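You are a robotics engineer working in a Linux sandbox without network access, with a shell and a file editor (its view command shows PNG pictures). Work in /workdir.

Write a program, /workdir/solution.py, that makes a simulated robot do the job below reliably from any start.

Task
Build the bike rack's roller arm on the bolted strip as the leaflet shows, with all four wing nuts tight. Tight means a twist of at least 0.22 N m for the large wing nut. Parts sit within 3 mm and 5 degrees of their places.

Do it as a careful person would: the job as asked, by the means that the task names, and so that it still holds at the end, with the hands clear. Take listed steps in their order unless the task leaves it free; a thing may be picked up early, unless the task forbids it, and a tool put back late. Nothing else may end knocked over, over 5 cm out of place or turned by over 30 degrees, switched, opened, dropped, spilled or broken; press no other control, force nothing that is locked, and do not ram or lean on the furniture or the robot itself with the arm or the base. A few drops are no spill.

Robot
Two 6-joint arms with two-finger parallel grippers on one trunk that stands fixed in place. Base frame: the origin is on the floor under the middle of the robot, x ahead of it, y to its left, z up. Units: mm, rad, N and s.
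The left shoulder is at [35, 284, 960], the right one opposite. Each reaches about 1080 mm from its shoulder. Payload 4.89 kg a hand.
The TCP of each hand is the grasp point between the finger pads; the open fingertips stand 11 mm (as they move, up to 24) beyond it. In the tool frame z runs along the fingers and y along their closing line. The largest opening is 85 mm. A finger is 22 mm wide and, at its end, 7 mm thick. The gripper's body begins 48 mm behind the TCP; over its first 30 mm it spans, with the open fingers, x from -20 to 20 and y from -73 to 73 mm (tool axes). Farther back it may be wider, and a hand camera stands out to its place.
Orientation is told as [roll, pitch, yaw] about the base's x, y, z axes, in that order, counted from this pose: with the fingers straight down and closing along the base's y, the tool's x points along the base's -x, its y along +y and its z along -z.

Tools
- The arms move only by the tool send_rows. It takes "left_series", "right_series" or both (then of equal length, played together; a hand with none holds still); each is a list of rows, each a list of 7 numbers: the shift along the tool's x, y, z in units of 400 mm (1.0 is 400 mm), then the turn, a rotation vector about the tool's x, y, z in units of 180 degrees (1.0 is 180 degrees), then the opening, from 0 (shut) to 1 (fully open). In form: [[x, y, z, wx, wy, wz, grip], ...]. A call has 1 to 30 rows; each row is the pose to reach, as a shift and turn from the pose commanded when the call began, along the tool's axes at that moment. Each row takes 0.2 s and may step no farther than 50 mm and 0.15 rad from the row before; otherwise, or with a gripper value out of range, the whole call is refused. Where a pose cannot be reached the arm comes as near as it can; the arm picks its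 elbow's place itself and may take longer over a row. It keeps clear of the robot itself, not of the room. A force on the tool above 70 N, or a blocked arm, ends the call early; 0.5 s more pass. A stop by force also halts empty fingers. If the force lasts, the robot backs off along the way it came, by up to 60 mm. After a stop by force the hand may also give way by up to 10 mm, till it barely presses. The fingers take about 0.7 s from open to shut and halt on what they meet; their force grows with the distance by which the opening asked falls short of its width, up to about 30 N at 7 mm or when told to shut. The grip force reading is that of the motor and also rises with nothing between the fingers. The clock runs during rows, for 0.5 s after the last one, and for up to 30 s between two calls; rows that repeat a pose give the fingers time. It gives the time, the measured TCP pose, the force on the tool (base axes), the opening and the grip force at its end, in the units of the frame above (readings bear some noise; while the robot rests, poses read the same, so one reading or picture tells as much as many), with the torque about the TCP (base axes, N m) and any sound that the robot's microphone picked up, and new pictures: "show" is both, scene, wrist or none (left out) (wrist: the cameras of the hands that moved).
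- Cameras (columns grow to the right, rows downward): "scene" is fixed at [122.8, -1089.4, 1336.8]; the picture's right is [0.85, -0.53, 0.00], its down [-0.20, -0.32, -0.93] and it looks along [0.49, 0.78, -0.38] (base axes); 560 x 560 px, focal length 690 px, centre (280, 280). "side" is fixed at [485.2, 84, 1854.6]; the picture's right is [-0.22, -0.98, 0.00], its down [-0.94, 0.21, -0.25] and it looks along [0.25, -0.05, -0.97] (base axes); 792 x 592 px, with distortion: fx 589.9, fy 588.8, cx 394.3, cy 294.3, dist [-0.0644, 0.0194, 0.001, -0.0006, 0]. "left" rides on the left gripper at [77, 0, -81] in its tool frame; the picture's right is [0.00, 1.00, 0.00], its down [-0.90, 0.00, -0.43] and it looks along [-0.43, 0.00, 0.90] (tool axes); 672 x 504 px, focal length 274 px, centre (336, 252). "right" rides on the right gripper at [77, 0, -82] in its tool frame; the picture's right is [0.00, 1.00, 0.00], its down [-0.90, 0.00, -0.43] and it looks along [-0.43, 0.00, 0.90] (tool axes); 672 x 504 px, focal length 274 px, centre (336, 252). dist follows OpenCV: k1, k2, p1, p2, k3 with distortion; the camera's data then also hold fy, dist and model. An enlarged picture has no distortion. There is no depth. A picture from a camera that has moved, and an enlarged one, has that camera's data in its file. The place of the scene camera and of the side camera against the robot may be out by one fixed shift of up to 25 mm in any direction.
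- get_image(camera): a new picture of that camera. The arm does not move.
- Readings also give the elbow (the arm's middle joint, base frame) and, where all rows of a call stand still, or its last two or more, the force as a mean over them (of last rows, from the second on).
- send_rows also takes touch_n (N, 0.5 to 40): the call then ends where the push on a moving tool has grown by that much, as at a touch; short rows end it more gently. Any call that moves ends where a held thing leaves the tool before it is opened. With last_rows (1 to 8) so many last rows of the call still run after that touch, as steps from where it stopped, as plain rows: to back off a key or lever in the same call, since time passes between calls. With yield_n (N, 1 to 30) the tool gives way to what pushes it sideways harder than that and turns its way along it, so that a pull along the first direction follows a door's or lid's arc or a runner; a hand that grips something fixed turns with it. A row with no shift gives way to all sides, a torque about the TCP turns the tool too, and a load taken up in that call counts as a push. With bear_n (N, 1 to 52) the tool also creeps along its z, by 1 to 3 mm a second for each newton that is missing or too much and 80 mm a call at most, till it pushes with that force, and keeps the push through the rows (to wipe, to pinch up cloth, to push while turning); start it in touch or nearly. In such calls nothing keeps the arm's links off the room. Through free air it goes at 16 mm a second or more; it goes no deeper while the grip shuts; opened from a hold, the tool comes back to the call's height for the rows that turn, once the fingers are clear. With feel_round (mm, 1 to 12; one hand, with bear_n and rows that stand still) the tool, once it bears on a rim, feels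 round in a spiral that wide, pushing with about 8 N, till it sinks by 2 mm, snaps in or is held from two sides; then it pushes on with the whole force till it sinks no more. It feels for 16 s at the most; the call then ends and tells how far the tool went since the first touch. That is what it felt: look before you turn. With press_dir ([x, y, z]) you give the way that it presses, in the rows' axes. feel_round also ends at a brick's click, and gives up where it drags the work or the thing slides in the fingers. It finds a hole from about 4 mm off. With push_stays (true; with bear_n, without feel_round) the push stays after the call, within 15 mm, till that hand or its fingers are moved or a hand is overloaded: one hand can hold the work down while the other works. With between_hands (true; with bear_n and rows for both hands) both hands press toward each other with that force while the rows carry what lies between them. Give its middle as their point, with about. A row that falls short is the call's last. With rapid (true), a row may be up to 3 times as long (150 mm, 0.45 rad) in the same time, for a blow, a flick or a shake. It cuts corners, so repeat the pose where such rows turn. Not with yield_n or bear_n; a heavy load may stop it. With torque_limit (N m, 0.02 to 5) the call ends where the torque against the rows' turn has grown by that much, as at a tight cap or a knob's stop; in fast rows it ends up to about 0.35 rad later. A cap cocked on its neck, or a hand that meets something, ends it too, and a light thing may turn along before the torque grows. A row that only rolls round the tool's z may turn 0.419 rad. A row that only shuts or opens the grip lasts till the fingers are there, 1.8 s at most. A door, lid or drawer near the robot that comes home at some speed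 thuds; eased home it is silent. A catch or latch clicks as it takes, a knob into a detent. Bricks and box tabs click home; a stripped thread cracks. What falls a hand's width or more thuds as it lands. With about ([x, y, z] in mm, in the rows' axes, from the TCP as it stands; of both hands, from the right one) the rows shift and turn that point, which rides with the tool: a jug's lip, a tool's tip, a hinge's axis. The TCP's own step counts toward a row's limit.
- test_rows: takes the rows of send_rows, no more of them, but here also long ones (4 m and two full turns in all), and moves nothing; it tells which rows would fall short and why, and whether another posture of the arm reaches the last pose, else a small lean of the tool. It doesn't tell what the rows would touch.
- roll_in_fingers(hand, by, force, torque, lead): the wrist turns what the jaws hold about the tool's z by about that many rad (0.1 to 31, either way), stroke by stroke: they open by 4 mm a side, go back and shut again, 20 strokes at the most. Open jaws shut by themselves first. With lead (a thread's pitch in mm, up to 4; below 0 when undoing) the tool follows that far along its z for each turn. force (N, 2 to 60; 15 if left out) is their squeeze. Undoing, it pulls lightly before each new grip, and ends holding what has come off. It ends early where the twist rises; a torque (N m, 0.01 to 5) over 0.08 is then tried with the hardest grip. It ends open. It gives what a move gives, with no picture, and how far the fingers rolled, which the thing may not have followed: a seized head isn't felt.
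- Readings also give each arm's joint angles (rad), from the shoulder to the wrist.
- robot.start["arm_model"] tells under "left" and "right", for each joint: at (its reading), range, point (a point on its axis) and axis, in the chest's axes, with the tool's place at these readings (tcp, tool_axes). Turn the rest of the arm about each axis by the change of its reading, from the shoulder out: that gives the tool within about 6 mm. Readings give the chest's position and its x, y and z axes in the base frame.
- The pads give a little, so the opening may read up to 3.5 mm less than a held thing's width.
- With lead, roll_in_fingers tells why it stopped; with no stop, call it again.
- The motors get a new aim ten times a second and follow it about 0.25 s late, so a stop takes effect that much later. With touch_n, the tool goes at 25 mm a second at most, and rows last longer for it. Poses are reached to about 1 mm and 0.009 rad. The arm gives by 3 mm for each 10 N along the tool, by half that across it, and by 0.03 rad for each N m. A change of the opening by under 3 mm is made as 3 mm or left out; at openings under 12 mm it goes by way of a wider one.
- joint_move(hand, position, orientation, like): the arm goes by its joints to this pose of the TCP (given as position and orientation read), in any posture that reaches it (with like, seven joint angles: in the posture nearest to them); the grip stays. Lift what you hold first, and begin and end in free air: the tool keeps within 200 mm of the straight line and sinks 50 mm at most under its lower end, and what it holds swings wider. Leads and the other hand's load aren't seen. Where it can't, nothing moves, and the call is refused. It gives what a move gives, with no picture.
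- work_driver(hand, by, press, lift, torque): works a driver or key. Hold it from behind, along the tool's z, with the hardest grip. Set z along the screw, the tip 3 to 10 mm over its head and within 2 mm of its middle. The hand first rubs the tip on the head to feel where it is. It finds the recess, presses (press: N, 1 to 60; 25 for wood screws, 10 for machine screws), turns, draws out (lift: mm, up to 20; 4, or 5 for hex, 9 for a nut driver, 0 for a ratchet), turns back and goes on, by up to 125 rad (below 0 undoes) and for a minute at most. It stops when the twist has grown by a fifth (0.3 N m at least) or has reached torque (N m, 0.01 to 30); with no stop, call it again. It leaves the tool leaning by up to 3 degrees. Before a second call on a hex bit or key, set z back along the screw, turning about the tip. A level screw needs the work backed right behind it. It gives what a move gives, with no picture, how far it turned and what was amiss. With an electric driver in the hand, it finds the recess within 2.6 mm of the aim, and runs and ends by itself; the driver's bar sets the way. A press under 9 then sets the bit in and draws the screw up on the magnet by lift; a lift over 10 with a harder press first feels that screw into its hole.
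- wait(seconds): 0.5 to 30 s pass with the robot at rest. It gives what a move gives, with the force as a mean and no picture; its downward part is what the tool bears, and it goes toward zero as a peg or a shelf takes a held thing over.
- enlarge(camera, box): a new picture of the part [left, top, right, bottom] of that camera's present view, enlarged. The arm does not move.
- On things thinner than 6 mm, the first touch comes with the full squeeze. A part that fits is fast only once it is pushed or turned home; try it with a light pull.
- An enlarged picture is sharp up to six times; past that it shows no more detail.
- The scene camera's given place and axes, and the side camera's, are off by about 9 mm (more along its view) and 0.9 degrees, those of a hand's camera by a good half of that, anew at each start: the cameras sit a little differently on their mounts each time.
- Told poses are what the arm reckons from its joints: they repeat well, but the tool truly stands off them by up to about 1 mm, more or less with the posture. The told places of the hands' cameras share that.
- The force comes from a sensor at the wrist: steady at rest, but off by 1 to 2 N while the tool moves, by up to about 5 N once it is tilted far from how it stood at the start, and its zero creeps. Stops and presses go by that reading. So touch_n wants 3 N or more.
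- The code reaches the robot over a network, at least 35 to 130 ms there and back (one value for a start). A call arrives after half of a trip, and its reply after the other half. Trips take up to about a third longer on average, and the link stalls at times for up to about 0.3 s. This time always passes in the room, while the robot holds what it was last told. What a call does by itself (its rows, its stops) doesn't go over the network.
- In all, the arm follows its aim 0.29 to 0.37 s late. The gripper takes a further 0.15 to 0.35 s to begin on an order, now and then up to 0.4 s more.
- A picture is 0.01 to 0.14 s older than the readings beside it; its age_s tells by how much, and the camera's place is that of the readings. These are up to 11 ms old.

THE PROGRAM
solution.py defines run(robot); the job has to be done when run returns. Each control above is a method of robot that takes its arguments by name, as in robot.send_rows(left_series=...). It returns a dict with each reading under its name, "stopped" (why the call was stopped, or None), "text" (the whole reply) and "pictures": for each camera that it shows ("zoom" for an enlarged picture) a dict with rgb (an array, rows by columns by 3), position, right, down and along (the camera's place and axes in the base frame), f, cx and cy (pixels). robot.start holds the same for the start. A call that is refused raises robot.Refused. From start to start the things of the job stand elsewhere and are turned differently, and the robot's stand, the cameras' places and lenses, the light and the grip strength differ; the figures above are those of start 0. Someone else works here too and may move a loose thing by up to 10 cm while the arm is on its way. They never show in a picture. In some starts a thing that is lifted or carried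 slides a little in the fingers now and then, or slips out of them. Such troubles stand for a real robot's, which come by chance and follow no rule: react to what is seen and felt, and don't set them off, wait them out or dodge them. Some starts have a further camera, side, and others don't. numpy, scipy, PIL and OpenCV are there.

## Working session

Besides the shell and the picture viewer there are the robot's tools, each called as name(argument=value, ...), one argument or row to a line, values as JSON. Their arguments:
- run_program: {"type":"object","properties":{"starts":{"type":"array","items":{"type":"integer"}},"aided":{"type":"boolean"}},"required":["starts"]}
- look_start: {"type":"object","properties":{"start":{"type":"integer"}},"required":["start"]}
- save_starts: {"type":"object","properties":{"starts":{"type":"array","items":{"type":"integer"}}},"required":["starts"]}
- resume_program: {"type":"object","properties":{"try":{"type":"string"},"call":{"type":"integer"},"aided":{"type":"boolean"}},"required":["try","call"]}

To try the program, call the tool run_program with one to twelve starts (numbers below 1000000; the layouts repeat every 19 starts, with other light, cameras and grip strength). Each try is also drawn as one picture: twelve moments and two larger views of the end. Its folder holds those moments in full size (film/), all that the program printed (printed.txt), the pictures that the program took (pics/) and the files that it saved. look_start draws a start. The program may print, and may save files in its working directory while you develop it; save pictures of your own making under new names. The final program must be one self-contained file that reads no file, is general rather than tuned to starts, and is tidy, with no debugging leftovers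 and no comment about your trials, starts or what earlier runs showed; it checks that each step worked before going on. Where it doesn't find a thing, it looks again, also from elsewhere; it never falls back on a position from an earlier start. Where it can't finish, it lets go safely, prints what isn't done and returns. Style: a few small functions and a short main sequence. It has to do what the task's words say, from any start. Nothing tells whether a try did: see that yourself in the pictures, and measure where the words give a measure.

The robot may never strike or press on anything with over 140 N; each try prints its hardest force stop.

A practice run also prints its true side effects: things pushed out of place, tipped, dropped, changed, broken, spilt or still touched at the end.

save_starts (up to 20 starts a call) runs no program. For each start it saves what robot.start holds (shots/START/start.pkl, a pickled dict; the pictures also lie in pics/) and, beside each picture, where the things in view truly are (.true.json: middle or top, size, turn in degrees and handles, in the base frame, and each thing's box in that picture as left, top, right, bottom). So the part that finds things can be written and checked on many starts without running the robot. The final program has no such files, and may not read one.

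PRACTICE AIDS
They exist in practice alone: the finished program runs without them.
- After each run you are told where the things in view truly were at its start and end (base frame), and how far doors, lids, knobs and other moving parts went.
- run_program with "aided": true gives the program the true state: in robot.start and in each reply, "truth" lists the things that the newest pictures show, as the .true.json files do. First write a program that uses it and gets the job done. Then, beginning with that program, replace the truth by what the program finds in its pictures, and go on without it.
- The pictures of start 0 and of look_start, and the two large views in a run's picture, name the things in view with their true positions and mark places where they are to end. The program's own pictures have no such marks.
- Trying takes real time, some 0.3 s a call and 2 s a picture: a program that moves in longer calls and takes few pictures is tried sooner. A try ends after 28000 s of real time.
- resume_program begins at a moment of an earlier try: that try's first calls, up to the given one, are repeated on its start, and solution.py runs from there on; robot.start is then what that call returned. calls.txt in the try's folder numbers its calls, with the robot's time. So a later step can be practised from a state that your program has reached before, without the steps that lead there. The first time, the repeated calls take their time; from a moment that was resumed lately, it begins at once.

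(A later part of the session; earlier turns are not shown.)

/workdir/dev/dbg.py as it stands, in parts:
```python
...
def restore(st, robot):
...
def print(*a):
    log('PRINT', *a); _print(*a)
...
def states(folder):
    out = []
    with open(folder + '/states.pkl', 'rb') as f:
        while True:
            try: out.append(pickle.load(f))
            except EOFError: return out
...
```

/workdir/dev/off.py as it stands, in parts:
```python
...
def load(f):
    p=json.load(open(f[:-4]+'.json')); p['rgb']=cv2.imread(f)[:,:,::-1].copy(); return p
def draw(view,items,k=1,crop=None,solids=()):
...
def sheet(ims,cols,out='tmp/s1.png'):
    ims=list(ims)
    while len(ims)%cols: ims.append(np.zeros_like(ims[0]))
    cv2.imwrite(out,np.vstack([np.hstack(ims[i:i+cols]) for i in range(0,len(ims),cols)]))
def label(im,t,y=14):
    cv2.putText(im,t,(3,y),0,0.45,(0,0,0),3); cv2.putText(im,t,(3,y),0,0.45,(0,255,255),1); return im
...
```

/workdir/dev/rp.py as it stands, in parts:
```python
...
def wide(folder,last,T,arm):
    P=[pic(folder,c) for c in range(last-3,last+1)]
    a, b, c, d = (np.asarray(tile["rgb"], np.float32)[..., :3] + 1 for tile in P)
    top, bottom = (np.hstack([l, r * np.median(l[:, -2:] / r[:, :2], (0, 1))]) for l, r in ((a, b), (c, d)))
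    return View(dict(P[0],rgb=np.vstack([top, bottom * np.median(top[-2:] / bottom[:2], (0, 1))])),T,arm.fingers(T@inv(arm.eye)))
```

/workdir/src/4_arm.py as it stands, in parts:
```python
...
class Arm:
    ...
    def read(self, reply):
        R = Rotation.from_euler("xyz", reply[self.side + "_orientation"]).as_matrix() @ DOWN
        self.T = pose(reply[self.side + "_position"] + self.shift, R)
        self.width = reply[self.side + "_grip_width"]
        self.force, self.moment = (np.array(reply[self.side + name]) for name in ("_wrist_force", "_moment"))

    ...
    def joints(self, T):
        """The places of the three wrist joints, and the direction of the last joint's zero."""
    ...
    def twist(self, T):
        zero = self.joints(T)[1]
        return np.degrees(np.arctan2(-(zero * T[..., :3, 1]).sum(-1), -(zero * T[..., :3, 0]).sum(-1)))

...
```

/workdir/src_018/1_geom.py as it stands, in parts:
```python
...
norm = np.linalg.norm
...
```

```bash
cd /workdir; cat dev/dbg.py dev/x5.py dev/mk.sh dev/ed.py dev/lg.py dev/sum.py dev/v2.py dev/rp.py dev/res.py
```

```text
# ================= development logging (not part of the final program)
import pickle, time, traceback, os
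np.set_printoptions(precision=1, suppress=True, linewidth=250)
class Spy:
    def __init__(s, robot, n=0):
        s._r, s.n, s.clock, s.start, s.Refused, s.last = robot, n, 0, robot.start, robot.Refused, robot.start
    def __getattr__(s, name):
        f = getattr(s._r, name)
        def call(**kw):
            try: r = f(**kw)
            except Exception as e:
                log('REFUSED', name, str(e)[:300]); raise
            if s.clock > CAP: raise KeyboardInterrupt('time cap')
            s.n += 1; s.clock = r.get('clock', s.clock); s.last = r
            t = r.get('text', '')
            for line in t.split('\n'):
                if 'sound' in line.lower() or 'heard' in line.lower() or 'thud' in line or 'crack' in line: log('SOUND', line[:200])
            return r
        return call
SPY = None; BENCH = None; CAP = 2600
def log(*a):
    with open('log.txt', 'a') as f: f.write(f'{SPY.n:4d} {SPY.clock:6.1f} ' + ' '.join(f'{x:.2f}' if isinstance(x, (float, np.floating)) else str(x) for x in a) + '\n')
def state(b):
    return dict(call=SPY.n, frame=b.frame, strip=b.strip, loose=[(p.kind, p.T, p.share, p.moves, p.misses) for p in b.loose], mounted=len(b.mounted), screwed=[(a.side, T) for a, T in b.screwed],
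                clutter=[(c.corners, c.normals) for c in b.clutter],
                arms=[{k: v for k, v in vars(a).items() if k not in ('robot', 'lens', 'load', 'grasp')} |
                      dict(_lens=(a.lens.f, a.lens.centre, a.lens.size), _load=a.load and a.load.kind,
                           _grasp=a.grasp and (a.grasp.T, a.grasp.contact, a.grasp.width)) for a in b.arms])
def restore(st, robot):
    arms = []
    for d in st['arms']:
        a = Arm.__new__(Arm); vars(a).update(d); a.robot = robot; f, c, size = d['_lens']
        a.lens = View(dict(rgb=np.zeros((size[1], size[0], 3), np.uint8), f=f, cx=c[0] + .5, cy=c[1] + .5), a.told_eye)
        a.load = d['_load'] and Part(d['_load'], np.eye(4)); a.grasp = d['_grasp'] and Grasp(*d['_grasp']); arms.append(a)
    b = Bench(st['frame'], arms); b.strip = st['strip']; b.loose = [Part(*p[:4], p[4] or []) for p in st['loose']]; b.screwed = [(arms[s == 'right'], T) for s, T in st.get('screwed', [])]; b.mounted = SEATS[:st['mounted']]
    b.clutter = [Solid(*c) for c in st['clutter']]
    return b
def dump(tag, b, **more):
    with open('states.pkl', 'ab') as f: pickle.dump(dict(state(b), tag=tag, **more), f)
def wrap(name):
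    def deco(w):
        f = globals()[name]; globals()[name] = lambda *a, **k: w(f, *a, **k)
    return deco
def wrapm(name):
    def deco(w):
        f = getattr(Arm, name); setattr(Arm, name, lambda *a, **k: w(f, *a, **k))
    return deco
def dpose(A, B, c):
    return f'd{apply(B, c) - apply(A, c)} a{np.degrees(rotvec(B[:3, :3] @ A[:3, :3].T))}'
LAST = {}
@wrapm('view')
def _(f, arm, picture):
    v = f(arm, picture); LAST['view'] = v; return v
@wrap('best_fit')
def _(f, *a, **k):
    r = f(*a, **k); LAST['fit'] = r; return r
@wrap('fit')
def _(f, *a, **k):
    r = f(*a, **k); LAST.setdefault('fits', []).append(r); return r
@wrapm('send')
def _(f, arm, rows, **k):
    r = f(arm, rows, **k)
    if r and 'touch_n' not in k and 'torque_limit' not in k: log('STOP', r[:200], arm.force)
    return r
@wrapm('feel')
def _(f, arm, *legs, **k):
    r = f(arm, *legs, **k); log('   feel', 'touch' if r else 'free', 'left', (arm.T - legs[-1][0])[:3, 3], 'F', arm.force, '' if not r or 'as much as was asked' in r else r[:150]); return r
@wrapm('settle')
def _(f, arm, T, within):
    n = SPY.n; f(arm, T, within); log('   settle', SPY.n - n, (arm.T - T)[:3, 3], angle_between(arm.T, T))
@wrap('take_stock')
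def _(f, b, view):
    dump('stock', b, view=view.T); t = time.process_time(); f(b, view)
    log('stock %.1fs' % (time.process_time() - t), 'lacks', [k for k in SHAPE if b.lacks(k)], 'clutter', len(b.clutter), ' '.join(f'{p.kind[:2]}{p.share:.2f}' + (f'/{tilt_of(p.T):.0f}' if 3 < tilt_of(p.T) < 87 else '') for p in b.loose))
@wrap('search_odd_places')
def _(f, b, view, kind):
    dump('odd', b, view=view.T); t, n = time.process_time(), len(b.loose); f(b, view, kind)
    log('odd %.1fs' % (time.process_time() - t), kind, *[(round(p.share, 2), apply(inv(b.frame), p.centre).round(), round(tilt_of(p.T))) for p in b.loose[n:]])
@wrap('locate')
def _(f, b, arm, part, radius, *a):
    T = part.T; st = state(b); i = b.loose.index(part)
    try: f(b, arm, part, radius, *a)
    finally:
        log('  locate', part.kind, radius, part.share, dpose(T, part.T, part.shape.centre), 'at', apply(inv(b.frame), part.centre), 'r%.0f e%.0f' % tuple(np.degrees(np.arcsin(part.T[2, 1:3].clip(-1, 1)))))
        dump('locate', b, view=LAST['view'].T, index=i, before=T, radius=radius, side=arm.side)
@wrap('check_hold')
def _(f, b, arm, view):
    H = arm.held; LAST['fits'] = []; r = f(b, arm, view)
    log('  hold', r, 'tight', LAST['fits'][0][1], 'broad', LAST['fit'][1], dpose(H, arm.held, arm.load.shape.centre), 'w', arm.width)
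    dump('hold', b, view=view.T, before=H, side=arm.side); return r
@wrap('find_bolts')
def _(f, b, arm, seat, view):
    S = b.strip; r = f(b, arm, seat, view)
    log('  bolts', LAST['fit'][1], dpose(S, b.strip, [0, seat.T[1, 3], BOLT_TOP]), 'total', dpose(b.frame, b.strip, [0, seat.T[1, 3], BOLT_TOP]))
    dump('bolts', b, view=view.T, before=S, side=arm.side); return r
@wrap('seen_on_bolt')
def _(f, b, arm, seat, gaps):
    r = f(b, arm, seat, gaps); T, s = LAST['fit']
    log('  seated', r, s, dpose(b.strip @ seat.T, T, seat.shape.centre)); dump('seated', b, view=LAST['view'].T, found=T, side=arm.side); return r
@wrap('pick')
def _(f, b, plan):
    k = plan.part.kind
    log('pick', k, plan.arm.side, 'cost %.0f tilt %.0f twist %.0f open %.0f' % (plan.cost, tilt_of(plan.tool), plan.arm.twist(plan.tool), plan.opening), 'grasp', grasps(k).index(plan.grasp) if plan.grasp in grasps(k) else 'pinch%.0f%s' % (plan.grasp.width, 'L' * int(plan.grasp.lands)), 'relay' if plan.goals is not None else '')
    r = f(b, plan); log('  picked', r, 'w', plan.arm.width, 'of', plan.grasp.width); return r
@wrapm('grip')
def _(f, arm, opening):
    f(arm, opening)
    if opening == 0: log('   shut', arm.width, 'F', arm.force)
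@wrap('set_down')
def _(f, b, arm, *a):
    log('set_down'); f(b, arm, *a)
@wrap('fill')
def _(f, b, seat):
    global BENCH; BENCH = b
    log('=== seat', SEATS.index(seat), seat.kind, seat.T[1:3, 3], 'cpu %.0f' % time.process_time(), time.strftime('%H:%M:%S')); dump('fill', b); f(b, seat)
_print = print
def print(*a):
    log('PRINT', *a); _print(*a)
_run = run
def run(robot):
    global SPY; SPY = Spy(robot); log('cwd', os.getcwd(), time.strftime('%H:%M:%S'))
    try: _run(SPY)
    except (Exception, KeyboardInterrupt):
        log(traceback.format_exc()); _print('CRASH')
    log('END')
def states(folder):
    out = []
    with open(folder + '/states.pkl', 'rb') as f:
        while True:
            try: out.append(pickle.load(f))
            except EOFError: return out
@wrap('roll')
def _(f, arm, degrees, step, **k):
    r = f(arm, degrees, step, **k); log('   roll %.0f' % degrees, 'STOPPED' if r else '-', 'tw %.1f' % arm.twist(arm.T), apply(inv(BENCH.strip), arm.T[:3, 3]), 'F', arm.force, 'M', arm.moment[2], 'w', arm.width); return r
@wrap('tighten')
def _(f, arm, zero):
    t, n = arm.twist(arm.T), SPY.n; r = f(arm, zero); log('  tighten', r, 'by %.1f' % (t - arm.twist(arm.T)), 'calls', SPY.n - n, 'M', arm.moment[2], 'zero', zero); return r
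@wrap('try_nut')
def _(f, b, arm, tool):
    log('=== seat 20 try', apply(inv(b.strip), tool[:3, 3])); dump('try', b); return f(b, arm, tool)
@wrap('start_thread')
def _(f, b, arm, seat):
    try: f(b, arm, seat)
    finally: log('  started', 'held', arm.held[:3, 3], 'tilt', tilt_of(arm.held))


# ================= drop test (dev): tries whose folder/slot says so drop each part once while carrying
import re
def _mode():
    m = re.search(r'start(\d+)', os.getcwd())
    if m: return int(m.group(1)) >= 5000, int(m.group(1))
    for k in range(99):
        try: os.mkdir('/workdir/tmp/slots/%d' % k); return k % 2 == 1, k
        except FileExistsError: pass
DROPPING, _seed = _mode(); RNG = np.random.default_rng(_seed); ARMED = [False]
if DROPPING:
    CAP = 2700
    @wrap('fill')
    def _(f, b, seat):
        ARMED[0] = RNG.random() < dict(fork=0.0, cover=0.0).get(seat.kind, 0.8)
        try: f(b, seat)
        except Mishap as e:
            log('PRINT FAILED', e)
            if any(a.load for a in b.arms): raise
            b.mounted.append(seat)
    @wrapm('send')
    def _(f, arm, rows, **k):
        if ARMED[0] and arm.load and not k and len(rows) >= 6 and norm(np.array(rows)[-1, :3]) > 50 and (arm.load.kind != 'nut' or arm.grasp.mounts or RNG.random() < 0.3):
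            ARMED[0] = False; rows = np.array(rows, float); n = RNG.integers(1, len(rows) - 1)
            rows[n:, 6] = min(85, arm.grasp.width + 10); lost, arm.load = arm.load, None
            f(arm, rows[:n + 4]); lost.T = arm.T @ arm.held
            log('PRINT DROP', lost.kind, apply(inv(BENCH.frame), lost.centre).round()); raise Slip('dropped')
        return f(arm, rows, **k)
    def run_down(arm):
        for _ in range(2): regrip(arm); roll(arm, stroke_left(arm), 22.5)
        arm.grip(TURNING_OPENING)
    def try_nut(*a): return True
#!/bin/bash
# mk.sh [extra files...] : build solution.py from src + extras
cd /workdir; cat src/[0-9]*.py "$@" > solution.py; python3 -c "import ast;ast.parse(open('solution.py').read())"
def sub(f,a,b):
    s=open(f).read(); assert s.count(a)==1,(f,a,s.count(a)); open(f,'w').write(s.replace(a,b))
def between(f,a,b,new):
    s=open(f).read(); i=s.index(a); j=s.index(b,i) if b else len(s); open(f,'w').write(s[:i]+new+s[j:])
# compact log: lg.py folder [from [to]]
import sys,re
f=sys.argv[1]; a=int(sys.argv[2]) if len(sys.argv)>2 else 0; b=int(sys.argv[3]) if len(sys.argv)>3 else 1e9; n=0
for l in open('runs/'+f+'/log.txt'):
    w=l.split()
    if w and w[0].isdigit(): n=int(w[0])
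    if not w or not a<=n<=b or (len(w)>2 and w[2] in ('settle','set_down','stock') and '-a' not in sys.argv): continue
    if len(w)>3 and w[2:4]==['feel','free'] and '-a' not in sys.argv: continue
    l=re.sub(r'\s+',' ',l).replace('[ ','[').replace(' ]',']')
    print(l[:230])
# per-seat one-line summary of a log
import sys,re
for f in sys.argv[1:]:
    out=[f]; 
    for l in open(f+'/log.txt'):
        w=l.split()
        if len(w)<3 or not w[0].isdigit(): continue
        k=w[2]
        if k=='===': out.append(f'\n{w[4]}{w[5][:2]}@{w[0]}/{float(w[1]):.0f}')
        elif k=='pick': out.append(f'{w[4][0].upper()}{w[3][:2]}t{w[8]}'+('R' if w[-1]=='relay' else '')+(w[14][5:] if 'pinch' in w[14] else ''))
        elif k=='locate': out.append('l'+w[5][1:]+(w[-2]+w[-1] if w[3]=='nut' and w[4]!='7' else ''))
        elif k=='tighten': out.append(f'[{w[3][0]} {w[5]}deg M{w[9]}]')
        elif k=='roll' and w[4]=='STOPPED': out.append('stop')
        elif k in('NOPLAN','UPRIGHT','END'): out.append(k)
        elif k=='picked': out.append('w%+.1f'%(float(w[5])-float(w[7])) if w[3]=='True' else 'replan')
        elif k=='hold': out.append('h'+w[5][1:]+('' if w[3]=='True' else '!'))
        elif k=='bolts': out.append('b'+w[3][1:])
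        elif k=='feel' and w[3]=='touch': out.append('T'+re.search(r'\[(.*?)\]',l).group(1).split()[2])
        elif k=='seated': out.append('s'+w[4][1:]+('' if w[3]=='0' else '@'+w[3]))
        elif k=='stock': out.append('*')
        elif k=='odd': out.append('odd'+('+' if len(w)>5 else '-'))
        elif k in('PRINT','SOUND','STOP','REFUSED'):
            t=' '.join(w[3:]).replace('Trying again: ','').replace('heard: ','').replace('the ','').replace('is not where it was','gone').replace('fingers missed','missed').replace('[ ','[')
            if not t.startswith(('dropped','thud')) and not (k=='PRINT' and t.startswith('stopped')): out.append('<'+t[:38]+f'#{w[0]}>')
    s=' '.join(out)
    print(s)
# v2.py folder:call[p] ... : draw looks with fits from several runs
exec(open('dev/rp.py').read())
ims=[]
for a in sys.argv[1:]:
    f,c=a.split(':'); folder='runs/'+f; S=states(folder); plain=c.endswith('p'); c=int(c.rstrip('p'))
    st=[s for s in S if s['call']==c and 'view' in s and s['tag']!='stock'][-1]
    b,arm,v=scene(folder,st); items=[]
    if st['tag']=='locate': p=b.loose[st['index']]; items=[(p.shape,p.T)]
    elif st['tag']=='seated': items=[(SEATS[min(st['mounted'],19)].shape,st['found'])]
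    else:
        items=[(arm.load.shape,arm.T@arm.held)]
        if st['tag']=='bolts': items.append((bolt_tips(bolts_of(SEATS[st['mounted']])),b.strip))
    im=draw(v,[] if plain else items); im=cv2.resize(im,(448,336),interpolation=cv2.INTER_AREA); ims.append(label(im,f"{a} {st['tag']}"))
sheet(ims,3 if len(ims)>4 or len(ims)==3 else 2)
# replay helpers: exec after off.py
exec(open('dev/off.py').read())
_s=open('dev/dbg.py').read()
exec(_s[_s.index('def restore('):_s.index('def dump(')]); exec(_s[_s.index("def states("):_s.index("@wrap('roll')")]); exec(_s[_s.index('def dpose('):_s.index('LAST = {}')])
@lru_cache(None)
def picmap(folder):
    calls=[int(l.split()[0]) for l in open(folder+'/calls.txt') if 'enlarge' in l]
    files=sorted(glob.glob(folder+'/pics/*_zoom.png'),key=lambda f:int(os.path.basename(f).split('_')[0]))
    return dict(zip(calls[len(calls)-len(files):],files))
def pic(folder,call): return load(picmap(folder)[call])
def scene(folder,st):
    b=restore(st,None); arm=b.arms[st.get('side')=='right']
    tool=st['view']@inv(arm.eye)
    return b,arm,View(pic(folder,st['call']),st['view'],arm.fingers(tool))
def wide(folder,last,T,arm):
    P=[pic(folder,c) for c in range(last-3,last+1)]
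    a, b, c, d = (np.asarray(tile["rgb"], np.float32)[..., :3] + 1 for tile in P)
    top, bottom = (np.hstack([l, r * np.median(l[:, -2:] / r[:, :2], (0, 1))]) for l, r in ((a, b), (c, d)))
    return View(dict(P[0],rgb=np.vstack([top, bottom * np.median(top[-2:] / bottom[:2], (0, 1))])),T,arm.fingers(T@inv(arm.eye)))

# resume helper
def resumed(robot, folder, call, tag):
    global BENCH
    st = [s for s in states('/workdir/runs/' + folder) if s['call'] == call and s['tag'] == tag][0]
    robot.n = call; BENCH = restore(st, robot); return BENCH
```

```bash
cd /workdir; grep -n "STOP \|SOUND" runs/021_start5146/log.txt | grep -v thud | cut -c1-220 | head -20; echo; grep -n "STOP " runs/021_start5142/log.txt | cut -c1-220| head; echo; python3 dev/sum.py runs/021_start5146 | tail -9 | cut -c1-900
```

```text
346: 527 1002.5 STOP stopped in row 21 (left hand): the force on the tool passed its limit at 70 N (the readings are from after the stop); the commanded pose is now the measured one [-5.2  0.  -0.6]
357: 549 1025.1 STOP stopped in row 22 (left hand): the force on the tool passed its limit at 115 N (the readings are from after the stop); the commanded pose is now the measured one [-5.4  1.4 -0.4]
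429: 700 1201.4 STOP stopped in row 25 (left hand): the force on the tool passed its limit at 70 N (the readings are from after the stop); the commanded pose is now the measured one [ 0.2 -2.3 -1.2]
462: 750 1271.3 STOP stopped in row 26 (left hand): the force on the tool passed its limit at 70 N (the readings are from after the stop); the commanded pose is now the measured one [-0.3 -1.5  0.6]

13:  23   64.7 STOP stopped in row 7 (left hand): the held thing left the tool; the commanded pose is now the measured one [0.2 0.5 0.9]
383: 520 1165.4 STOP stopped in row 19 (left hand): the force on the tool passed its limit at 70 N (the readings are from after the stop); the commanded pose is now the measured one [-2.9 -0.1  1.6]

11co@293/608 Rcot4 l.97 l.78 w+0.5 h.91 b.74 s.97 
12wa@309/645 Rwat0 l.85 l.84 w-1.2 <DROP washer [5. -28. 149.]#317> * odd- * Rwat0 l.84 l.82 w-1.2 h.84 b.84 s.86 
13wa@343/704 Rwat0 l.81 l.83 w+0.1 <DROP washer [6. 34. 150.]#351> * odd- * odd+ * odd+ * odd+ * odd+ * odd- * odd- * odd- * odd- Rwat0 l.91 l.80 w-1.2 h.85 b.89 s.85 
14wa@418/832 <no washer can be taken.#418> * odd+ * odd- * odd+ * odd+ * odd- * odd- * odd+ * odd- Lwat29R l.17 <washer gone.#470> * odd- * odd- * odd+ * odd+ * odd+ * Lwat29R l.04 <washer gone.#505> * odd- * odd- * odd+ * odd+ Lwat25 <stopped in row 21 (left hand): force o#527> * odd- * odd- * odd+ * odd+ Lwat24 <stopped in row 22 (left hand): force o#549> * odd- * odd- * odd+ * odd+ * odd+ * odd- * odd- * odd- * odd- Lwat30R l.13 <washer gone.#599> * odd- * odd- * odd+ * odd+ Lwat16R l.25 <washer gone.#622> * odd- * odd- * odd+ * odd+ * odd+ * odd- * odd- * odd- * odd- Lwat16R l.24 <washer gone.#672> <FAILED no washer could be put on#672> 
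15wa@672/1161 Lwat29R l.09 <washer gone.#675> * odd+ Lwat14R l.15 <washer gone.#683> * odd- * odd- * odd+ Lwat29 <stopped in row 25 (left hand): force o#700> * odd- * odd- * odd+ Lwat17R l.50 replan Lwat17R l.63 replan Lwat17R l.49 replan Lwat17R l.62 replan Lwat17R l.49 replan Lwat17R l.31 <washer gone.#733> * odd- * odd- * odd+ Lwat30 <stopped in row 26 (left hand): force o#750> * odd- * odd- * odd+ Lwat17R l.24 <washer gone.#768> * odd- * odd- * odd+ Lwat17R l.31 <washer gone.#786> * odd- * odd- * odd+ Lwat17R l.47 replan Lwat17R l.62 replan Lwat17R l.62 replan Lwat17R l.49 replan Lwat17R l.28 <washer gone.#816> * odd- * odd- * odd+ Lwat17R l.26 <washer gone.#834> * odd- * odd- * odd+ Lwat17R l.48 replan Lwat17R l.62 replan Lwat17R l.62 replan Lwat17R l.27 <washer gone.#861> <FAILED no washer could be put on#861> 
16nu@861/1404 Lnut15R40L l.74r-19e0 l.73 w+0.1 <DROP nut [-179. -61. 153.]#874> * Rnut0 l.73r-0e90 l.68 w+0.3 h.74 b.80 
17nu@908/1508 Rnut14R40L l.77r-18e-0 l.77 T2.3 w+0.1 h.66 T4.1 l.73r0e90 Rnut0 l.72r-1e89 l.68 w+0.3 <DROP nut [-77. -144. 156.]#932> * Rnut1 l.73r-1e89 l.70 w+0.3 h.71 b.80 T3. 
18nu@959/1619 Rnut15R40L l.80r-18e0 l.76 T2.8 w+0.1 h.65 T4.1 l.75r-0e90 Rnut0 l.71r1e89 l.71 w+0.3 <DROP nut [-151. 57. 146.]#981> * Rnut1 l.72r-1e89 l.67 w+0.3 h.75 b.77 T2.9 
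19nu@1011/1731 Rnut33R l.78r19e0 replan Rnut15R40L l.78r18e-0 l.73 T2.6 w+0.1 h.66 T4.5 l.74r0e90 Rnut0 l.70r-1e89 l.70 w+0.3 <DROP nut [-80. -253. 156.]#1040> * odd- * Rnut2 l.70r-1e89 l.71 w+0.3 h.74 b.28 h.73 b.34 h.72 b.31 h.76 b.22 <nut could not be lined up with its bol#1067> h.74 T3.2 l.72r1e89 * Rnut1 l.72r1e89 l.70 w+0.3 h.73 b.23 h.73 b.33 h.73 b.21 h.74 b.23 <nut could not be lined up with its bol#1097> h.72 T3.6 l.72r1e89 * Rnut0R40 l.73r-0e89 l.72 w+0.1 h.61 T4.3 l.81r-0e90 Rnut0 l.73r-1e89 l.79 w+0.3 h.76 b.29 h.72 b.35 h.75 b.27 h.74 b.21 <nut could not be lined up with its bol#1136> h.69 T3.9 l.70r1e89 * Rnut1 l.70r1e89 l.68 w+0.3 h.77 b.31 h.72 b.26 h.72 b.25 h.75 b.22 <nut could not be lined up with its bol#1163> h.68 T4.2 l.70r1e89 * Rnut0R40 l.72r-0e89 l.72 w+0.1 h.62 T4.4 l.81r-0e90 Rnut0 l.71r-1e89 l.79 w+0.3 h.78 b.19 h.72 b.32 h.74 b.25 h.75 b.18 <nut could not be
```

```bash
cd /workdir; python3 dev/lg.py 021_start5146 343 552 | cut -c1-200 | grep -v "odd .* washer $" | head -60; echo; python3 dev/lg.py 021_start5142 490 522 | cut -c1-200
```

```text
 343 703.8 seated 0 0.86 d[0.4 -0.2 -0.1] a[0.1 0.1 0.] 
 343 703.8 === seat 13 washer [45. 107.] cpu 60 13:47:53 
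 343 703.8 pick washer right cost 18 tilt 0 twist 16 open 34 grasp 0 
 346 711.8 locate washer 26 0.81 d[0.3 -0.2 -0.2] a[-0.3 0.1 -0.3] at [1.6 -400.6 13.2] r-0 e90 
 348 716.0 locate washer 7 0.83 d[0.4 -0.1 0.1] a[0. -0.3 -1.3] at [2.1 -400.7 13.2] r0 e90 
 350 718.9 shut 24.10 F [-0.6 -0.1 -0.4] 
 350 718.9 picked True w 24.10 of 24 
 351 723.8 SOUND heard: thud 
 351 723.8 PRINT DROP washer [6. 34. 150.] 
 351 723.8 PRINT Trying again: dropped. 
 362 738.8 odd 0.7s washer (np.float64(0.68), array([1., 519., -1.]), 76) 
 368 751.0 odd 0.4s washer (np.float64(0.56), array([212., 260., -1.]), 89) 
 374 762.8 odd 0.4s washer (np.float64(0.68), array([124., 517., -1.]), 89) 
 379 766.5 odd 0.7s washer (np.float64(0.65), array([10., 521., -1.]), 77) 
 402 801.2 pick washer right cost 22 tilt 0 twist 95 open 34 grasp 0 
 405 809.7 locate washer 26 0.91 d[0.3 0.1 -0.3] a[-0.3 -0.2 -0.4] at [1. -235.2 13.] r-0 e89 
 407 813.8 locate washer 7 0.80 d[0.2 0.3 0.3] a[0.3 0.2 -0.9] at [1.2 -235. 13.3] r-0 e90 
 409 816.9 shut 22.80 F [-0.6 -0.3 0.] 
 409 816.9 picked True w 22.80 of 24 
 411 822.9 hold True tight 0.85 broad 0.86 d[0.1 0. -0.1] a[-0.3 0.2 -0.] w 22.80 
 411 822.9 bolts 0.89 d[0.2 0.2 0.] a[-0. -0. 0.3] total d[0.3 -0.4 -0.2] a[-0. -0. 0.4] 
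 418 832.5 seated 0 0.85 d[0.4 -0.8 0.] a[-0. 0.1 0.] 
 418 832.5 === seat 14 washer [-45. 107.] cpu 71 13:52:17 
 418 832.5 PRINT Trying again: no washer can be taken. 
 424 844.8 odd 0.6s washer (np.float64(0.67), array([10., 521., -1.]), 77) 
 436 867.0 odd 0.5s washer (np.float64(0.64), array([139., 518., -1.]), 89) 
 442 879.0 odd 0.6s washer (np.float64(0.56), array([209., 255., -1.]), 68) 
 460 911.6 odd 0.4s washer (np.float64(0.58), array([125., 517., -1.]), 89) 
 466 921.5 pick washer left cost 376 tilt 29 twist -58 open 38 grasp 13 relay 
 470 936.4 locate washer 26 0.17 d[0. 0. 0.] a[0. 0. 0.] at [124.9 517.4 -0.9] r0 e1 
 470 936.4 PRINT Trying again: the washer is not where it was. 
 485 946.4 odd 0.6s washer (np.float64(0.66), array([12., 521., -1.]), 77) 
 490 949.6 odd 0.6s washer (np.float64(0.64), array([1., 519., -1.]), 76) 
 495 953.1 odd 0.4s washer (np.float64(0.64), array([119., 516., -1.]), 89) 
 501 964.5 pick washer left cost 376 tilt 29 twist -58 open 38 grasp 13 relay 
 505 981.5 locate washer 26 0.04 d[0. 0. 0.] a[0. 0. 0.] at [119.3 515.8 -0.6] r0 e-1 
 505 981.5 PRINT Trying again: the washer is not where it was. 
 520 991.6 odd 0.6s washer (np.float64(0.62), array([136., 510., -2.]), 60) 
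 525 994.6 odd 0.5s washer (np.float64(0.75), array([2., 520., -1.]), 76) 
 525 994.6 pick washer left cost 64 tilt 25 twist 70 open 38 grasp 3 
 527 1002.5 STOP stopped in row 21 (left hand): the force on the tool passed its limit at 70 N (the readings are from after the stop); the commanded pose is now the measured one [-5.2 0. -0.6] 
 527 1002.5 PRINT Trying again: stopped in row 21 (left hand): the force on the tool passed its limit at 70 N (the readings are from after the stop); the commanded pose is now the measured one. 
 542 1013.9 odd 0.6s washer (np.float64(0.66), array([10., 521., -1.]), 77) 
 547 1017.0 odd 0.5s washer (np.float64(0.69), array([142., 509., -2.]), 54) 
 547 1017.0 pick washer left cost 70 tilt 24 twist 75 open 34 grasp 3 
 549 1025.1 STOP stopped in row 22 (left hand): the force on the tool passed its limit at 115 N (the readings are from after the stop); the commanded pose is now the measured one [-5.4 1.4 -0.4] 
 549 1025.1 PRINT Trying again: stopped in row 22 (left hand): the force on the tool passed its limit at 115 N (the readings are from after the stop); the commanded pose is now the measured one. 

 490 1077.8 pick washer left cost 306 tilt 0 twist -72 open 38 grasp 5 
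 493 1089.2 locate washer 26 0.83 d[2.7 -0.2 -0.1] a[-0. -0.1 -0.6] at [-2.9 77.5 108.3] r0 e90 
 495 1092.2 locate washer 7 0.80 d[0. -0. 0.1] a[-0.1 -0.1 1.1] at [-2.9 77.5 108.5] r0 e90 
 497 1095.9 shut 0.00 F [0.6 0.2 3.4] 
 498 1097.7 PRINT Trying again: the fingers missed the washer. 
 503 1103.2 pick washer right cost 339 tilt 0 twist 35 open 34 grasp 5 
 507 1121.2 locate washer 26 0.80 d[-9.7 0.7 -0.] a[-0.5 0.2 0.] at [-12.6 78.2 108.4] r-0 e90 
 507 1121.2 picked False w 34.00 of 24 
 507 1121.2 pick washer right cost 336 tilt 15 twist -51 open 38 grasp 7 
 510 1131.8 locate washer 26 0.71 d[0.1 -0.3 0.3] a[0.2 -0.1 -0.8] at [-12.4 77.9 108.7] r0 e90 
 512 1134.6 locate washer 7 0.65 d[-0.5 0.5 0.9] a[-0.3 -0. 0.1] at [-12.9 78.4 109.6] r-0 e90 
 513 1137.0 shut 0.00 F [0.9 0.8 3.7] 
 514 1139.1 PRINT Trying again: the fingers missed the washer. 
 514 1139.1 PRINT FAILED no washer could be put on 
 514 1139.1 === seat 15 washer [-141.5 107.] cpu 137 14:01:40 
 514 1139.1 pick washer right cost 365 tilt 15 twist -144 open 38 grasp 7 
 517 1149.2 locate washer 26 0.84 d[-5.7 -9.1 -0.9] a[0.6 0.1 -0.7] at [-18.6 69.4 108.6] r0 e90 
 517 1149.2 picked False w 38.00 of 24 
 517 1149.2 pick washer left cost 381 tilt 15 twist -50 open 38 grasp 14 relay 
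 520 1165.4 STOP stopped in row 19 (left hand): the force on the tool passed its limit at 70 N (the readings are from after the stop); the commanded pose is now the measured one [-2.9 -0.1 1.6] 
 520 1165.4 PRINT Trying again: stopped in row 19 (left hand): the force on the tool passed its limit at 70 N (the readings are from after the stop); the commanded pose is now the measured one. 
```

```bash
cd /workdir; cat dev/off.py; ls runs/021_start5146 | head; cat > dev/v5.py <<'E'
# v5.py folder:call ... wide views with loose parts drawn
exec(open('dev/rp.py').read())
ims=[]
for a in sys.argv[1:]:
    f,c=a.split(':'); folder='runs/'+f; S=states(folder); c=int(c)
    st=[s for s in S if s['call']==c and s['tag'] in('stock','odd')][-1]
    nxt=S[[id(s) for s in S].index(id(st))+1]
    b=restore(nxt,None); b0=restore(st,None); arm=min(b0.arms,key=lambda a:norm((a.T@a.eye-st['view'])[:3,3]))
    v=wide(folder,c,st['view'],arm)
    im=draw(v,[(p.shape,p.T) for p in b.loose]); im=cv2.resize(im,(800,600),interpolation=cv2.INTER_AREA); ims.append(label(im,a))
sheet(ims,2 if len(ims)>1 else 1)
E
OMP_NUM_THREADS=1 timeout 200 python3 dev/v5.py 021_start5146:525 021_start5146:547
```

```text
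# offline helpers
import glob, json, sys, os, pickle, time
for _f in sorted(glob.glob('/workdir/src/[0-9]*.py')): exec(compile(open(_f).read(),_f,'exec'))
np.set_printoptions(precision=2,suppress=True,linewidth=170)
def told_pose(p): return pose(p["position"], Rotation.from_matrix(np.c_[p["right"],p["down"],p["along"]]).as_matrix())
def heading(v): return np.degrees(np.arctan2(v[1], v[0]))
def load(f):
    p=json.load(open(f[:-4]+'.json')); p['rgb']=cv2.imread(f)[:,:,::-1].copy(); return p
def draw(view,items,k=1,crop=None,solids=()):
    im=cv2.resize(view.rgb[:,:,::-1].clip(0,255).astype(np.uint8),None,fx=k,fy=k,interpolation=cv2.INTER_CUBIC); U=[]
    for s in solids:
        uv=(view.project(s.corners)+0.5)*k-0.5; n=len(uv)//2
        for a in (uv[:n],uv[n:]): cv2.polylines(im,[(a*16).astype(np.int32)],True,(255,255,0),1,cv2.LINE_AA,4)
    for s,T in items:
        _,uv,_,_=view.visible_edges(s,T); U.append(uv)
        for u in (uv+0.5)*k-0.5: cv2.circle(im,tuple((u*16).astype(int)),14,(255,0,255),-1,cv2.LINE_AA,4)
    if crop:
        U=np.vstack(U)*k
        if len(U)==0: U=np.array([[336*k,252*k]])
        c=(U.min(0)+U.max(0))/2; r=max((U.max(0)-U.min(0)).max()*0.65,30)
        im=cv2.resize(cv2.getRectSubPix(im,(int(2*r),int(2*r)),tuple(map(float,c))),(crop,crop),interpolation=cv2.INTER_AREA)
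    return im
def sheet(ims,cols,out='tmp/s1.png'):
    ims=list(ims)
    while len(ims)%cols: ims.append(np.zeros_like(ims[0]))
    cv2.imwrite(out,np.vstack([np.hstack(ims[i:i+cols]) for i in range(0,len(ims),cols)]))
def label(im,t,y=14):
    cv2.putText(im,t,(3,y),0,0.45,(0,0,0),3); cv2.putText(im,t,(3,y),0,0.45,(0,255,255),1); return im
COVER={0:(920,-15),1:(870,-165),2:(820,-165),3:(820,-65),4:(920,-15),5:(770,-65),6:(770,-65),7:(920,-15),8:(920,35),9:(820,-115),10:(970,-15),11:(870,-15),12:(870,-65),13:(820,-15),14:(920,-165),15:(820,-15),16:(920,-115),17:(920,-165),18:(870,-115)}
HAVE=[0,1,2,3,4,5,7,8,9,10,11,13,14,15,17,18]
def getlog(n): return pickle.load(open(glob.glob(f'/workdir/runs/01[01]_start{n}/log.pkl')[0],'rb'))
def tiles(log,side):
    P=[p for tag,s,T,p in log if tag=='tile' and s==side]
    a, b, c, d = (np.asarray(tile["rgb"], np.float32)[..., :3] + 1 for tile in P)
    top, bottom = (np.hstack([l, r * np.median(l[:, -2:] / r[:, :2], (0, 1))]) for l, r in ((a, b), (c, d)))
    return dict(P[0],rgb=np.vstack([top, bottom * np.median(top[-2:] / bottom[:2], (0, 1))]))
def truth(n):
    out=[]
    for f in glob.glob(f'/workdir/shots/{n}/pics/*.true.json'):
        for t in json.load(open(f))['things']:
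            if not any(t['centre']==o['centre'] for o in out): out.append(t)
    return out
EYE=pickle.load(open('/workdir/tmp/eye.pkl','rb'))
def logview(n,side,T,p):
    E0,E=EYE[n,side]; return View(p,pose(T[:3,3],told_pose(p)[:3,:3]@E0[:3,:3].T)@E)
def survey_view(n,side,log=None):
    log=log or getlog(n); T=[T for tag,s,T,p in log if s==side and tag=='tile'][0]; return logview(n,side,T,tiles(log,side))
calls.txt
film
film.png
log.txt
pics
printed.txt
solution.py
states.pkl
```

View /workdir/tmp/s1.png

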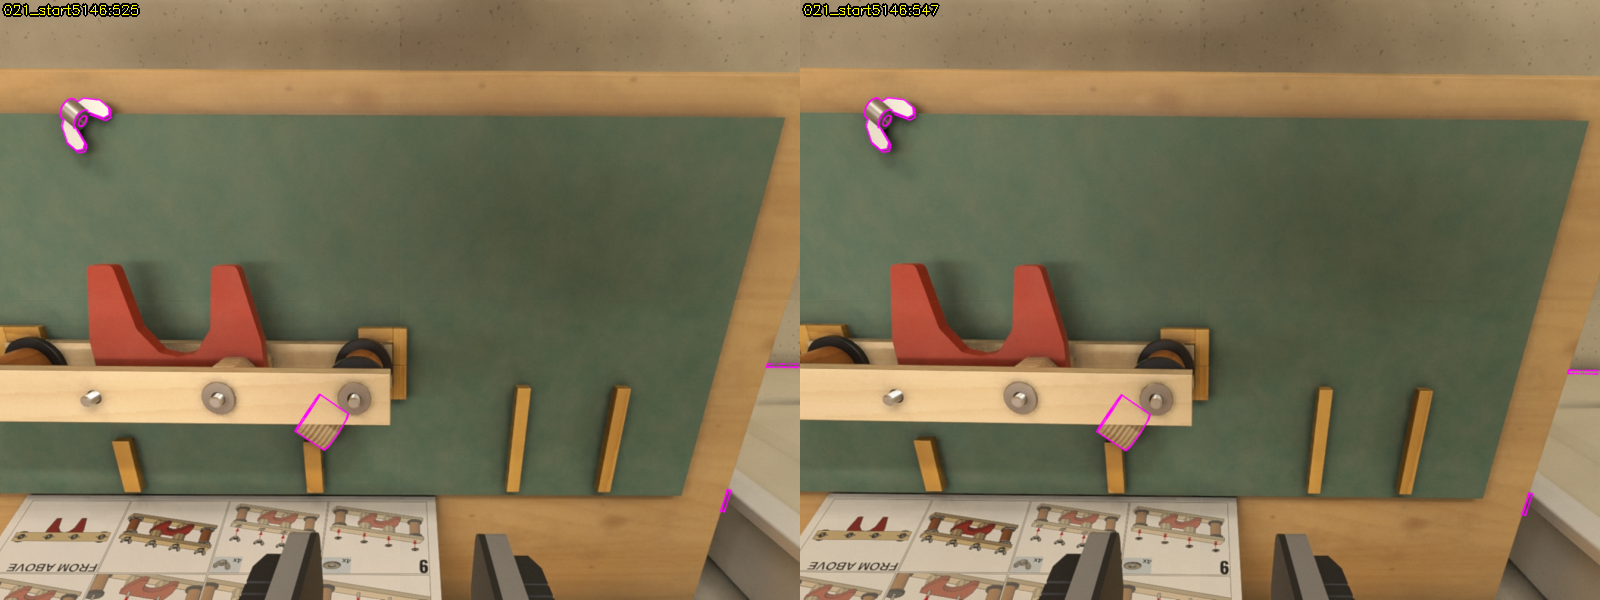

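```bash
cd /workdir; cat > tmp/a.py <<'E'
import cv2,glob,numpy as np
ims=[]
for n in (16,6,12,8):
    for c in ('scene','side'):
        f=glob.glob(f'shots/{n}/pics/*{c}.png')
        if f: ims.append(cv2.resize(cv2.imread(f[0]),(500,400)))
        else: ims.append(np.zeros((400,500,3),np.uint8))
cv2.imwrite('tmp/s1.png',np.vstack([np.hstack(ims[0::2]),np.hstack(ims[1::2])]))
E
python3 tmp/a.py; python3 - <<'E'
import json,glob
for f in glob.glob('/workdir/shots/16/pics/*.true.json'):
    d=json.load(open(f)); print(f,[k for k in d]); 
    for t in d['things']:
        if not any(k in t['name'] for k in ('washer','flange','spacer','roller')): print('  ',{k:v for k,v in t.items() if k!='box'})
E
```

```text
/workdir/shots/16/pics/000_side.true.json ['time_s', 'things']
   {'name': 'tyre fork', 'centre': [892.0, 215.0, 771.0], 'size': [132.0, 104.0, 15.0], 'yaw': -90.0, 'tilt': 0, 'foot_top_z': [764.0, 779.0]}
   {'name': 'cover strip', 'centre': [920.0, -115.0, 771.0], 'size': [333.0, 38.0, 15.0], 'yaw': -90.0, 'tilt': 0, 'foot_top_z': [764.0, 779.0]}
/workdir/shots/16/pics/000_scene.true.json ['time_s', 'things']
   {'name': 'tyre fork', 'centre': [892.0, 215.0, 771.0], 'size': [132.0, 104.0, 15.0], 'yaw': -90.0, 'tilt': 0, 'foot_top_z': [764.0, 779.0]}
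   {'name': 'cover strip', 'centre': [920.0, -115.0, 771.0], 'size': [333.0, 38.0, 15.0], 'yaw': -90.0, 'tilt': 0, 'foot_top_z': [764.0, 779.0]}
/workdir/shots/16/pics/000_right.true.json ['time_s', 'things']
   {'name': 'tyre fork', 'centre': [892.0, 215.0, 771.0], 'size': [132.0, 104.0, 15.0], 'yaw': -90.0, 'tilt': 0, 'foot_top_z': [764.0, 779.0]}
   {'name': 'cover strip', 'centre': [920.0, -115.0, 771.0], 'size': [333.0, 38.0, 15.0], 'yaw': -90.0, 'tilt': 0, 'foot_top_z': [764.0, 779.0]}
/workdir/shots/16/pics/000_left.true.json ['time_s', 'things']
   {'name': 'tyre fork', 'centre': [892.0, 215.0, 771.0], 'size': [132.0, 104.0, 15.0], 'yaw': -90.0, 'tilt': 0, 'foot_top_z': [764.0, 779.0]}
   {'name': 'cover strip', 'centre': [920.0, -115.0, 771.0], 'size': [333.0, 38.0, 15.0], 'yaw': -90.0, 'tilt': 0, 'foot_top_z': [764.0, 779.0]}
```

View /workdir/tmp/s1.png

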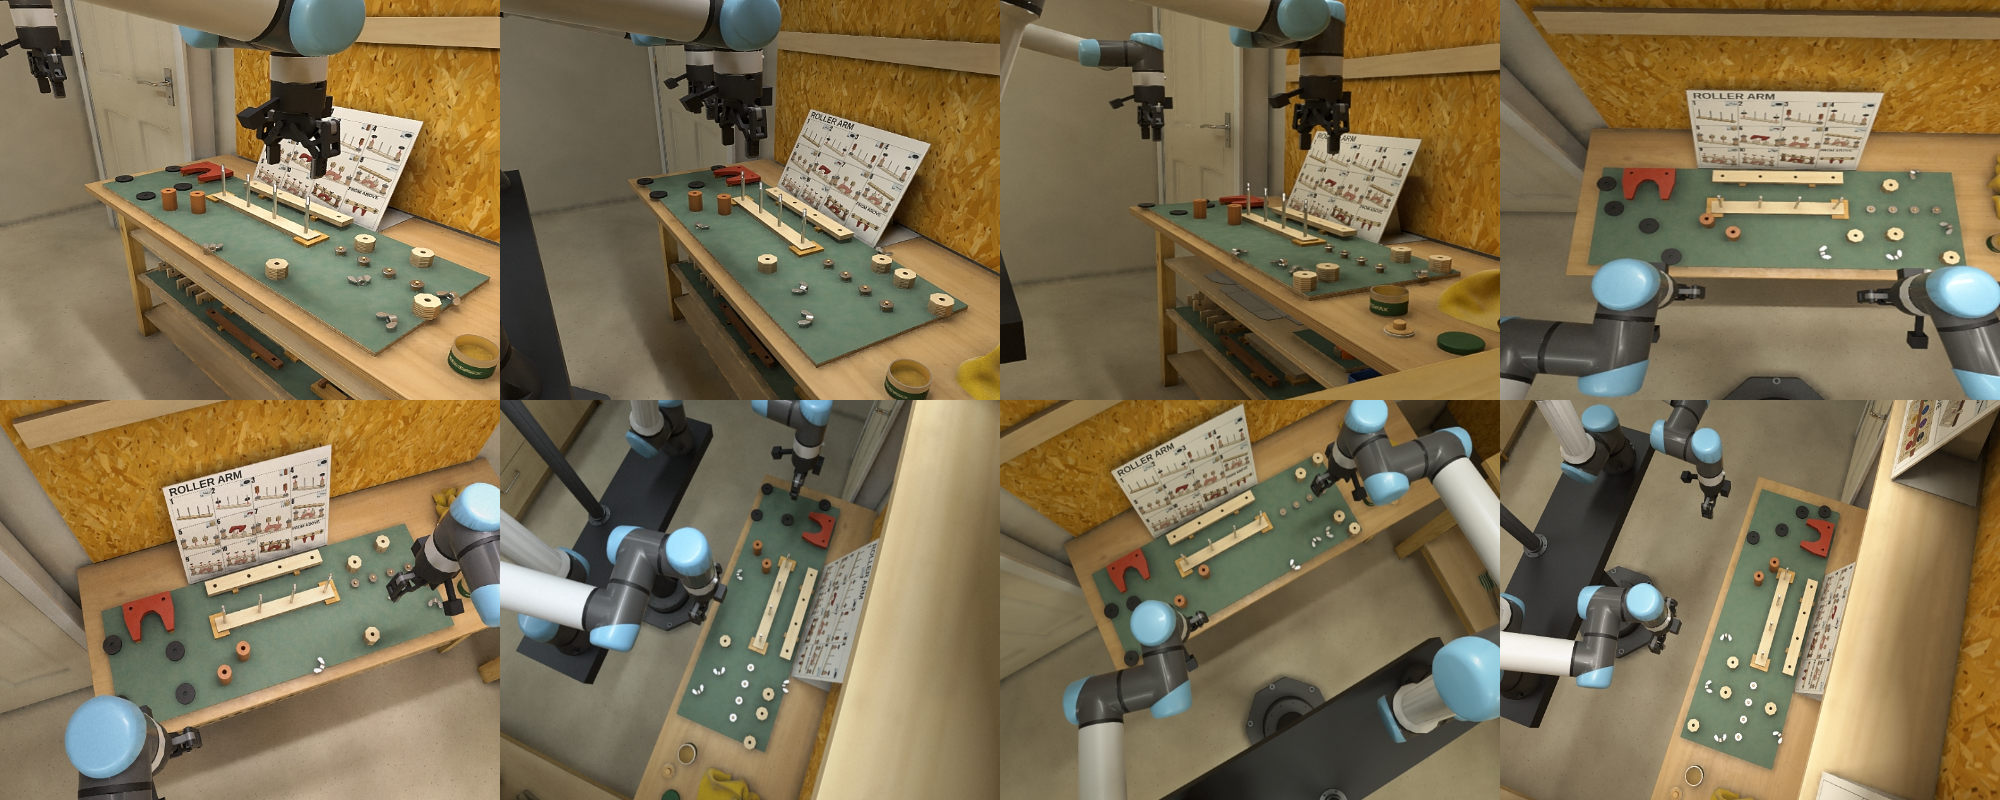

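```bash
cd /workdir; sed -n 524,530p runs/021_start5146/calls.txt | cut -c1-300; cat > tmp/a.py <<'E'
exec(open('dev/rp.py').read())
for f,cs in (('5146',(527,549,700,750)),('5142',(520,)),('5136',(528,))):
    S=states('runs/021_start'+f)
    for c in cs:
        st0=[s for s in S if s['call']<c][-1]; st=[s for s in S if s['call']>c][0]
        b=restore(st0,None); b1=restore(st,None)
        print(f,c,'frame',b.frame[:3,3],st0['call'],st0['tag'],[ (a.T[:3,3],round(float(a.twist(a.T)))) for a in b.arms])
        for p in b1.loose:
            if p.misses: 
                T=p.misses[-1]; print('   miss',p.kind,T[:3,3],T[:3,2],T[:3,0],b.arms[0].twist(T),b.arms[0].joints(T)[0].round())
E
OMP_NUM_THREADS=1 timeout 200 python3 tmp/a.py; python3 -c "
import pickle;d=pickle.load(open('/workdir/shots/16/start.pkl','rb'));print(d['arm_model']['left'])"
```

```text
524 995.0 s enlarge
525 995.0 s enlarge
526 997.8 s send_rows
527 1002.5 s send_rows
528 1007.6 s send_rows
529 1007.7 s enlarge
530 1007.8 s enlarge
5146 527 frame [ 819.17 -115.32  751.4 ] 525 odd [(array([ 784.3,   57.6, 1131.5]), 17), (array([ 399.67, -519.73, 1078.78]), 39)]
   miss spacer [870.49 -13.32 800.23] [ 0.    0.01 -1.  ] [-0.81  0.59  0.  ] -16.049002371273232 [[ 870.  -15. 1042.]
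 [ 776.   19. 1042.]
 [ 822.  145. 1042.]]
   miss washer [961.23 407.47 767.95] [ 0.05 -0.41 -0.91] [-0.1  -0.91  0.41] 69.84725759944142 [[948. 508. 988.]
 [851. 483. 993.]
 [818. 613. 993.]]
5146 549 frame [ 819.17 -115.32  751.4 ] 547 odd [(array([ 784.1,   57.1, 1131.1]), 17), (array([ 399.67, -519.73, 1078.78]), 39)]
   miss spacer [870.49 -13.32 800.23] [ 0.    0.01 -1.  ] [-0.81  0.59  0.  ] -16.049002371273232 [[ 870.  -15. 1042.]
 [ 776.   19. 1042.]
 [ 822.  145. 1042.]]
   miss washer [962.26 407.9  766.3 ] [-0.   -0.41 -0.91] [-0.   -0.91  0.41] 74.50897260166518 [[963. 507. 987.]
 [867. 483. 998.]
 [834. 613. 998.]]
5146 700 frame [ 819.17 -115.32  751.4 ] 698 odd [(array([ 795. ,  129.5, 1131.5]), 12), (array([ 400.67, -521.63, 1078.38]), 39)]
   miss spacer [870.49 -13.32 800.23] [ 0.    0.01 -1.  ] [-0.81  0.59  0.  ] -16.049002371273232 [[ 870.  -15. 1042.]
 [ 776.   19. 1042.]
 [ 822.  145. 1042.]]
   miss washer [951.92 413.9  766.64] [ 0.1  -0.48 -0.87] [ 0.22 -0.84  0.49] 87.79269917855119 [[928. 530. 978.]
 [832. 502. 982.]
 [795. 631. 982.]]
5146 750 frame [ 819.17 -115.32  751.4 ] 748 odd [(array([ 794.9,  129.6, 1131.8]), 12), (array([ 400.67, -521.63, 1078.38]), 39)]
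   miss spacer [870.49 -13.32 800.23] [ 0.    0.01 -1.  ] [-0.81  0.59  0.  ] -16.049002371273232 [[ 870.  -15. 1042.]
 [ 776.   19. 1042.]
 [ 822.  145. 1042.]]
   miss washer [951.44 413.89 766.59] [ 0.1  -0.48 -0.87] [ 0.23 -0.84  0.49] 87.96768183202995 [[926. 530. 977.]
 [830. 503. 981.]
 [793. 632. 981.]]
5142 520 frame [770.71 -64.6  751.92] 517 locate [(array([ 398.4,  519.1, 1082.7]), -38), (array([757.65,  13.41, 902.27]), -144)]
   miss washer [758.8   13.04 886.1 ] [-0.22  0.14 -0.97] [-0.81  0.53  0.26] -11.431731361054203 [[ 812.  -21. 1120.]
 [ 722.   15. 1145.]
 [ 771.  139. 1145.]]
   miss washer [1001.81  457.27  768.06] [ 0.21 -0.16 -0.97] [-0.77  0.58 -0.26] -49.59740245781103 [[ 952.  496. 1002.]
 [ 856.  473.  985.]
 [ 825.  604.  985.]]
5136 528 frame [670.5  -64.26 751.03] 525 odd [(array([ 669.7,   98.2, 1131.8]), 17), (array([ 399.85, -520.3 , 1079.37]), 39)]
   miss washer [669.34  98.86 885.2 ] [ 0.   -0.26 -0.97] [ 0.01 -0.97  0.26] 102.0932526964381 [[ 669.  162. 1119.]
 [ 571.  182. 1113.]
 [ 597.  313. 1113.]]
   miss washer [895.58 463.89 766.9 ] [ 0.48 -0.81 -0.33] [ 0.54 -0.02  0.84] 122.34345710296151 [[780. 661. 847.]
 [692. 613. 838.]
 [628. 731. 838.]]
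{'at': [0.17157, 0.00768, 0.0, 1.68843, 1.69629, 1.57115, 0.17122], 'range': [[-2.96706, 2.96706], [-1.65806, 1.95477], [0.0, 0.0], [0.03491, 2.86234], [-1.15192, 4.76475], [-2.96706, 2.96706], [-3.05433, 3.05433]], 'point': [[60.0, 420.0, 0.0], [36.4, 284.0, 0.0], [36.4, 284.0, 0.0], [62.0, 412.5, 425.0], [445.2, 346.2, 376.0], [423.6, 221.0, 376.0], [522.1, 204.0, 276.0]], 'axis': [[0.0, 0.0, -1.0], [0.1707, 0.9853, 0.0], [0.0, 0.0, 0.0], [0.1707, 0.9853, 0.0], [-0.1707, -0.9853, 0.0], [0.9853, -0.1707, 0.0003], [-0.0003, -0.0004, 1.0]], 'slides': [False, False, False, False, False, False, False], 'tcp': [522.2, 204.0, 134.0], 'tool_axes': [[-1.0, 0.0003, -0.0003], [0.0003, 1.0, 0.0004], [0.0003, 0.0004, -1.0]]}
```

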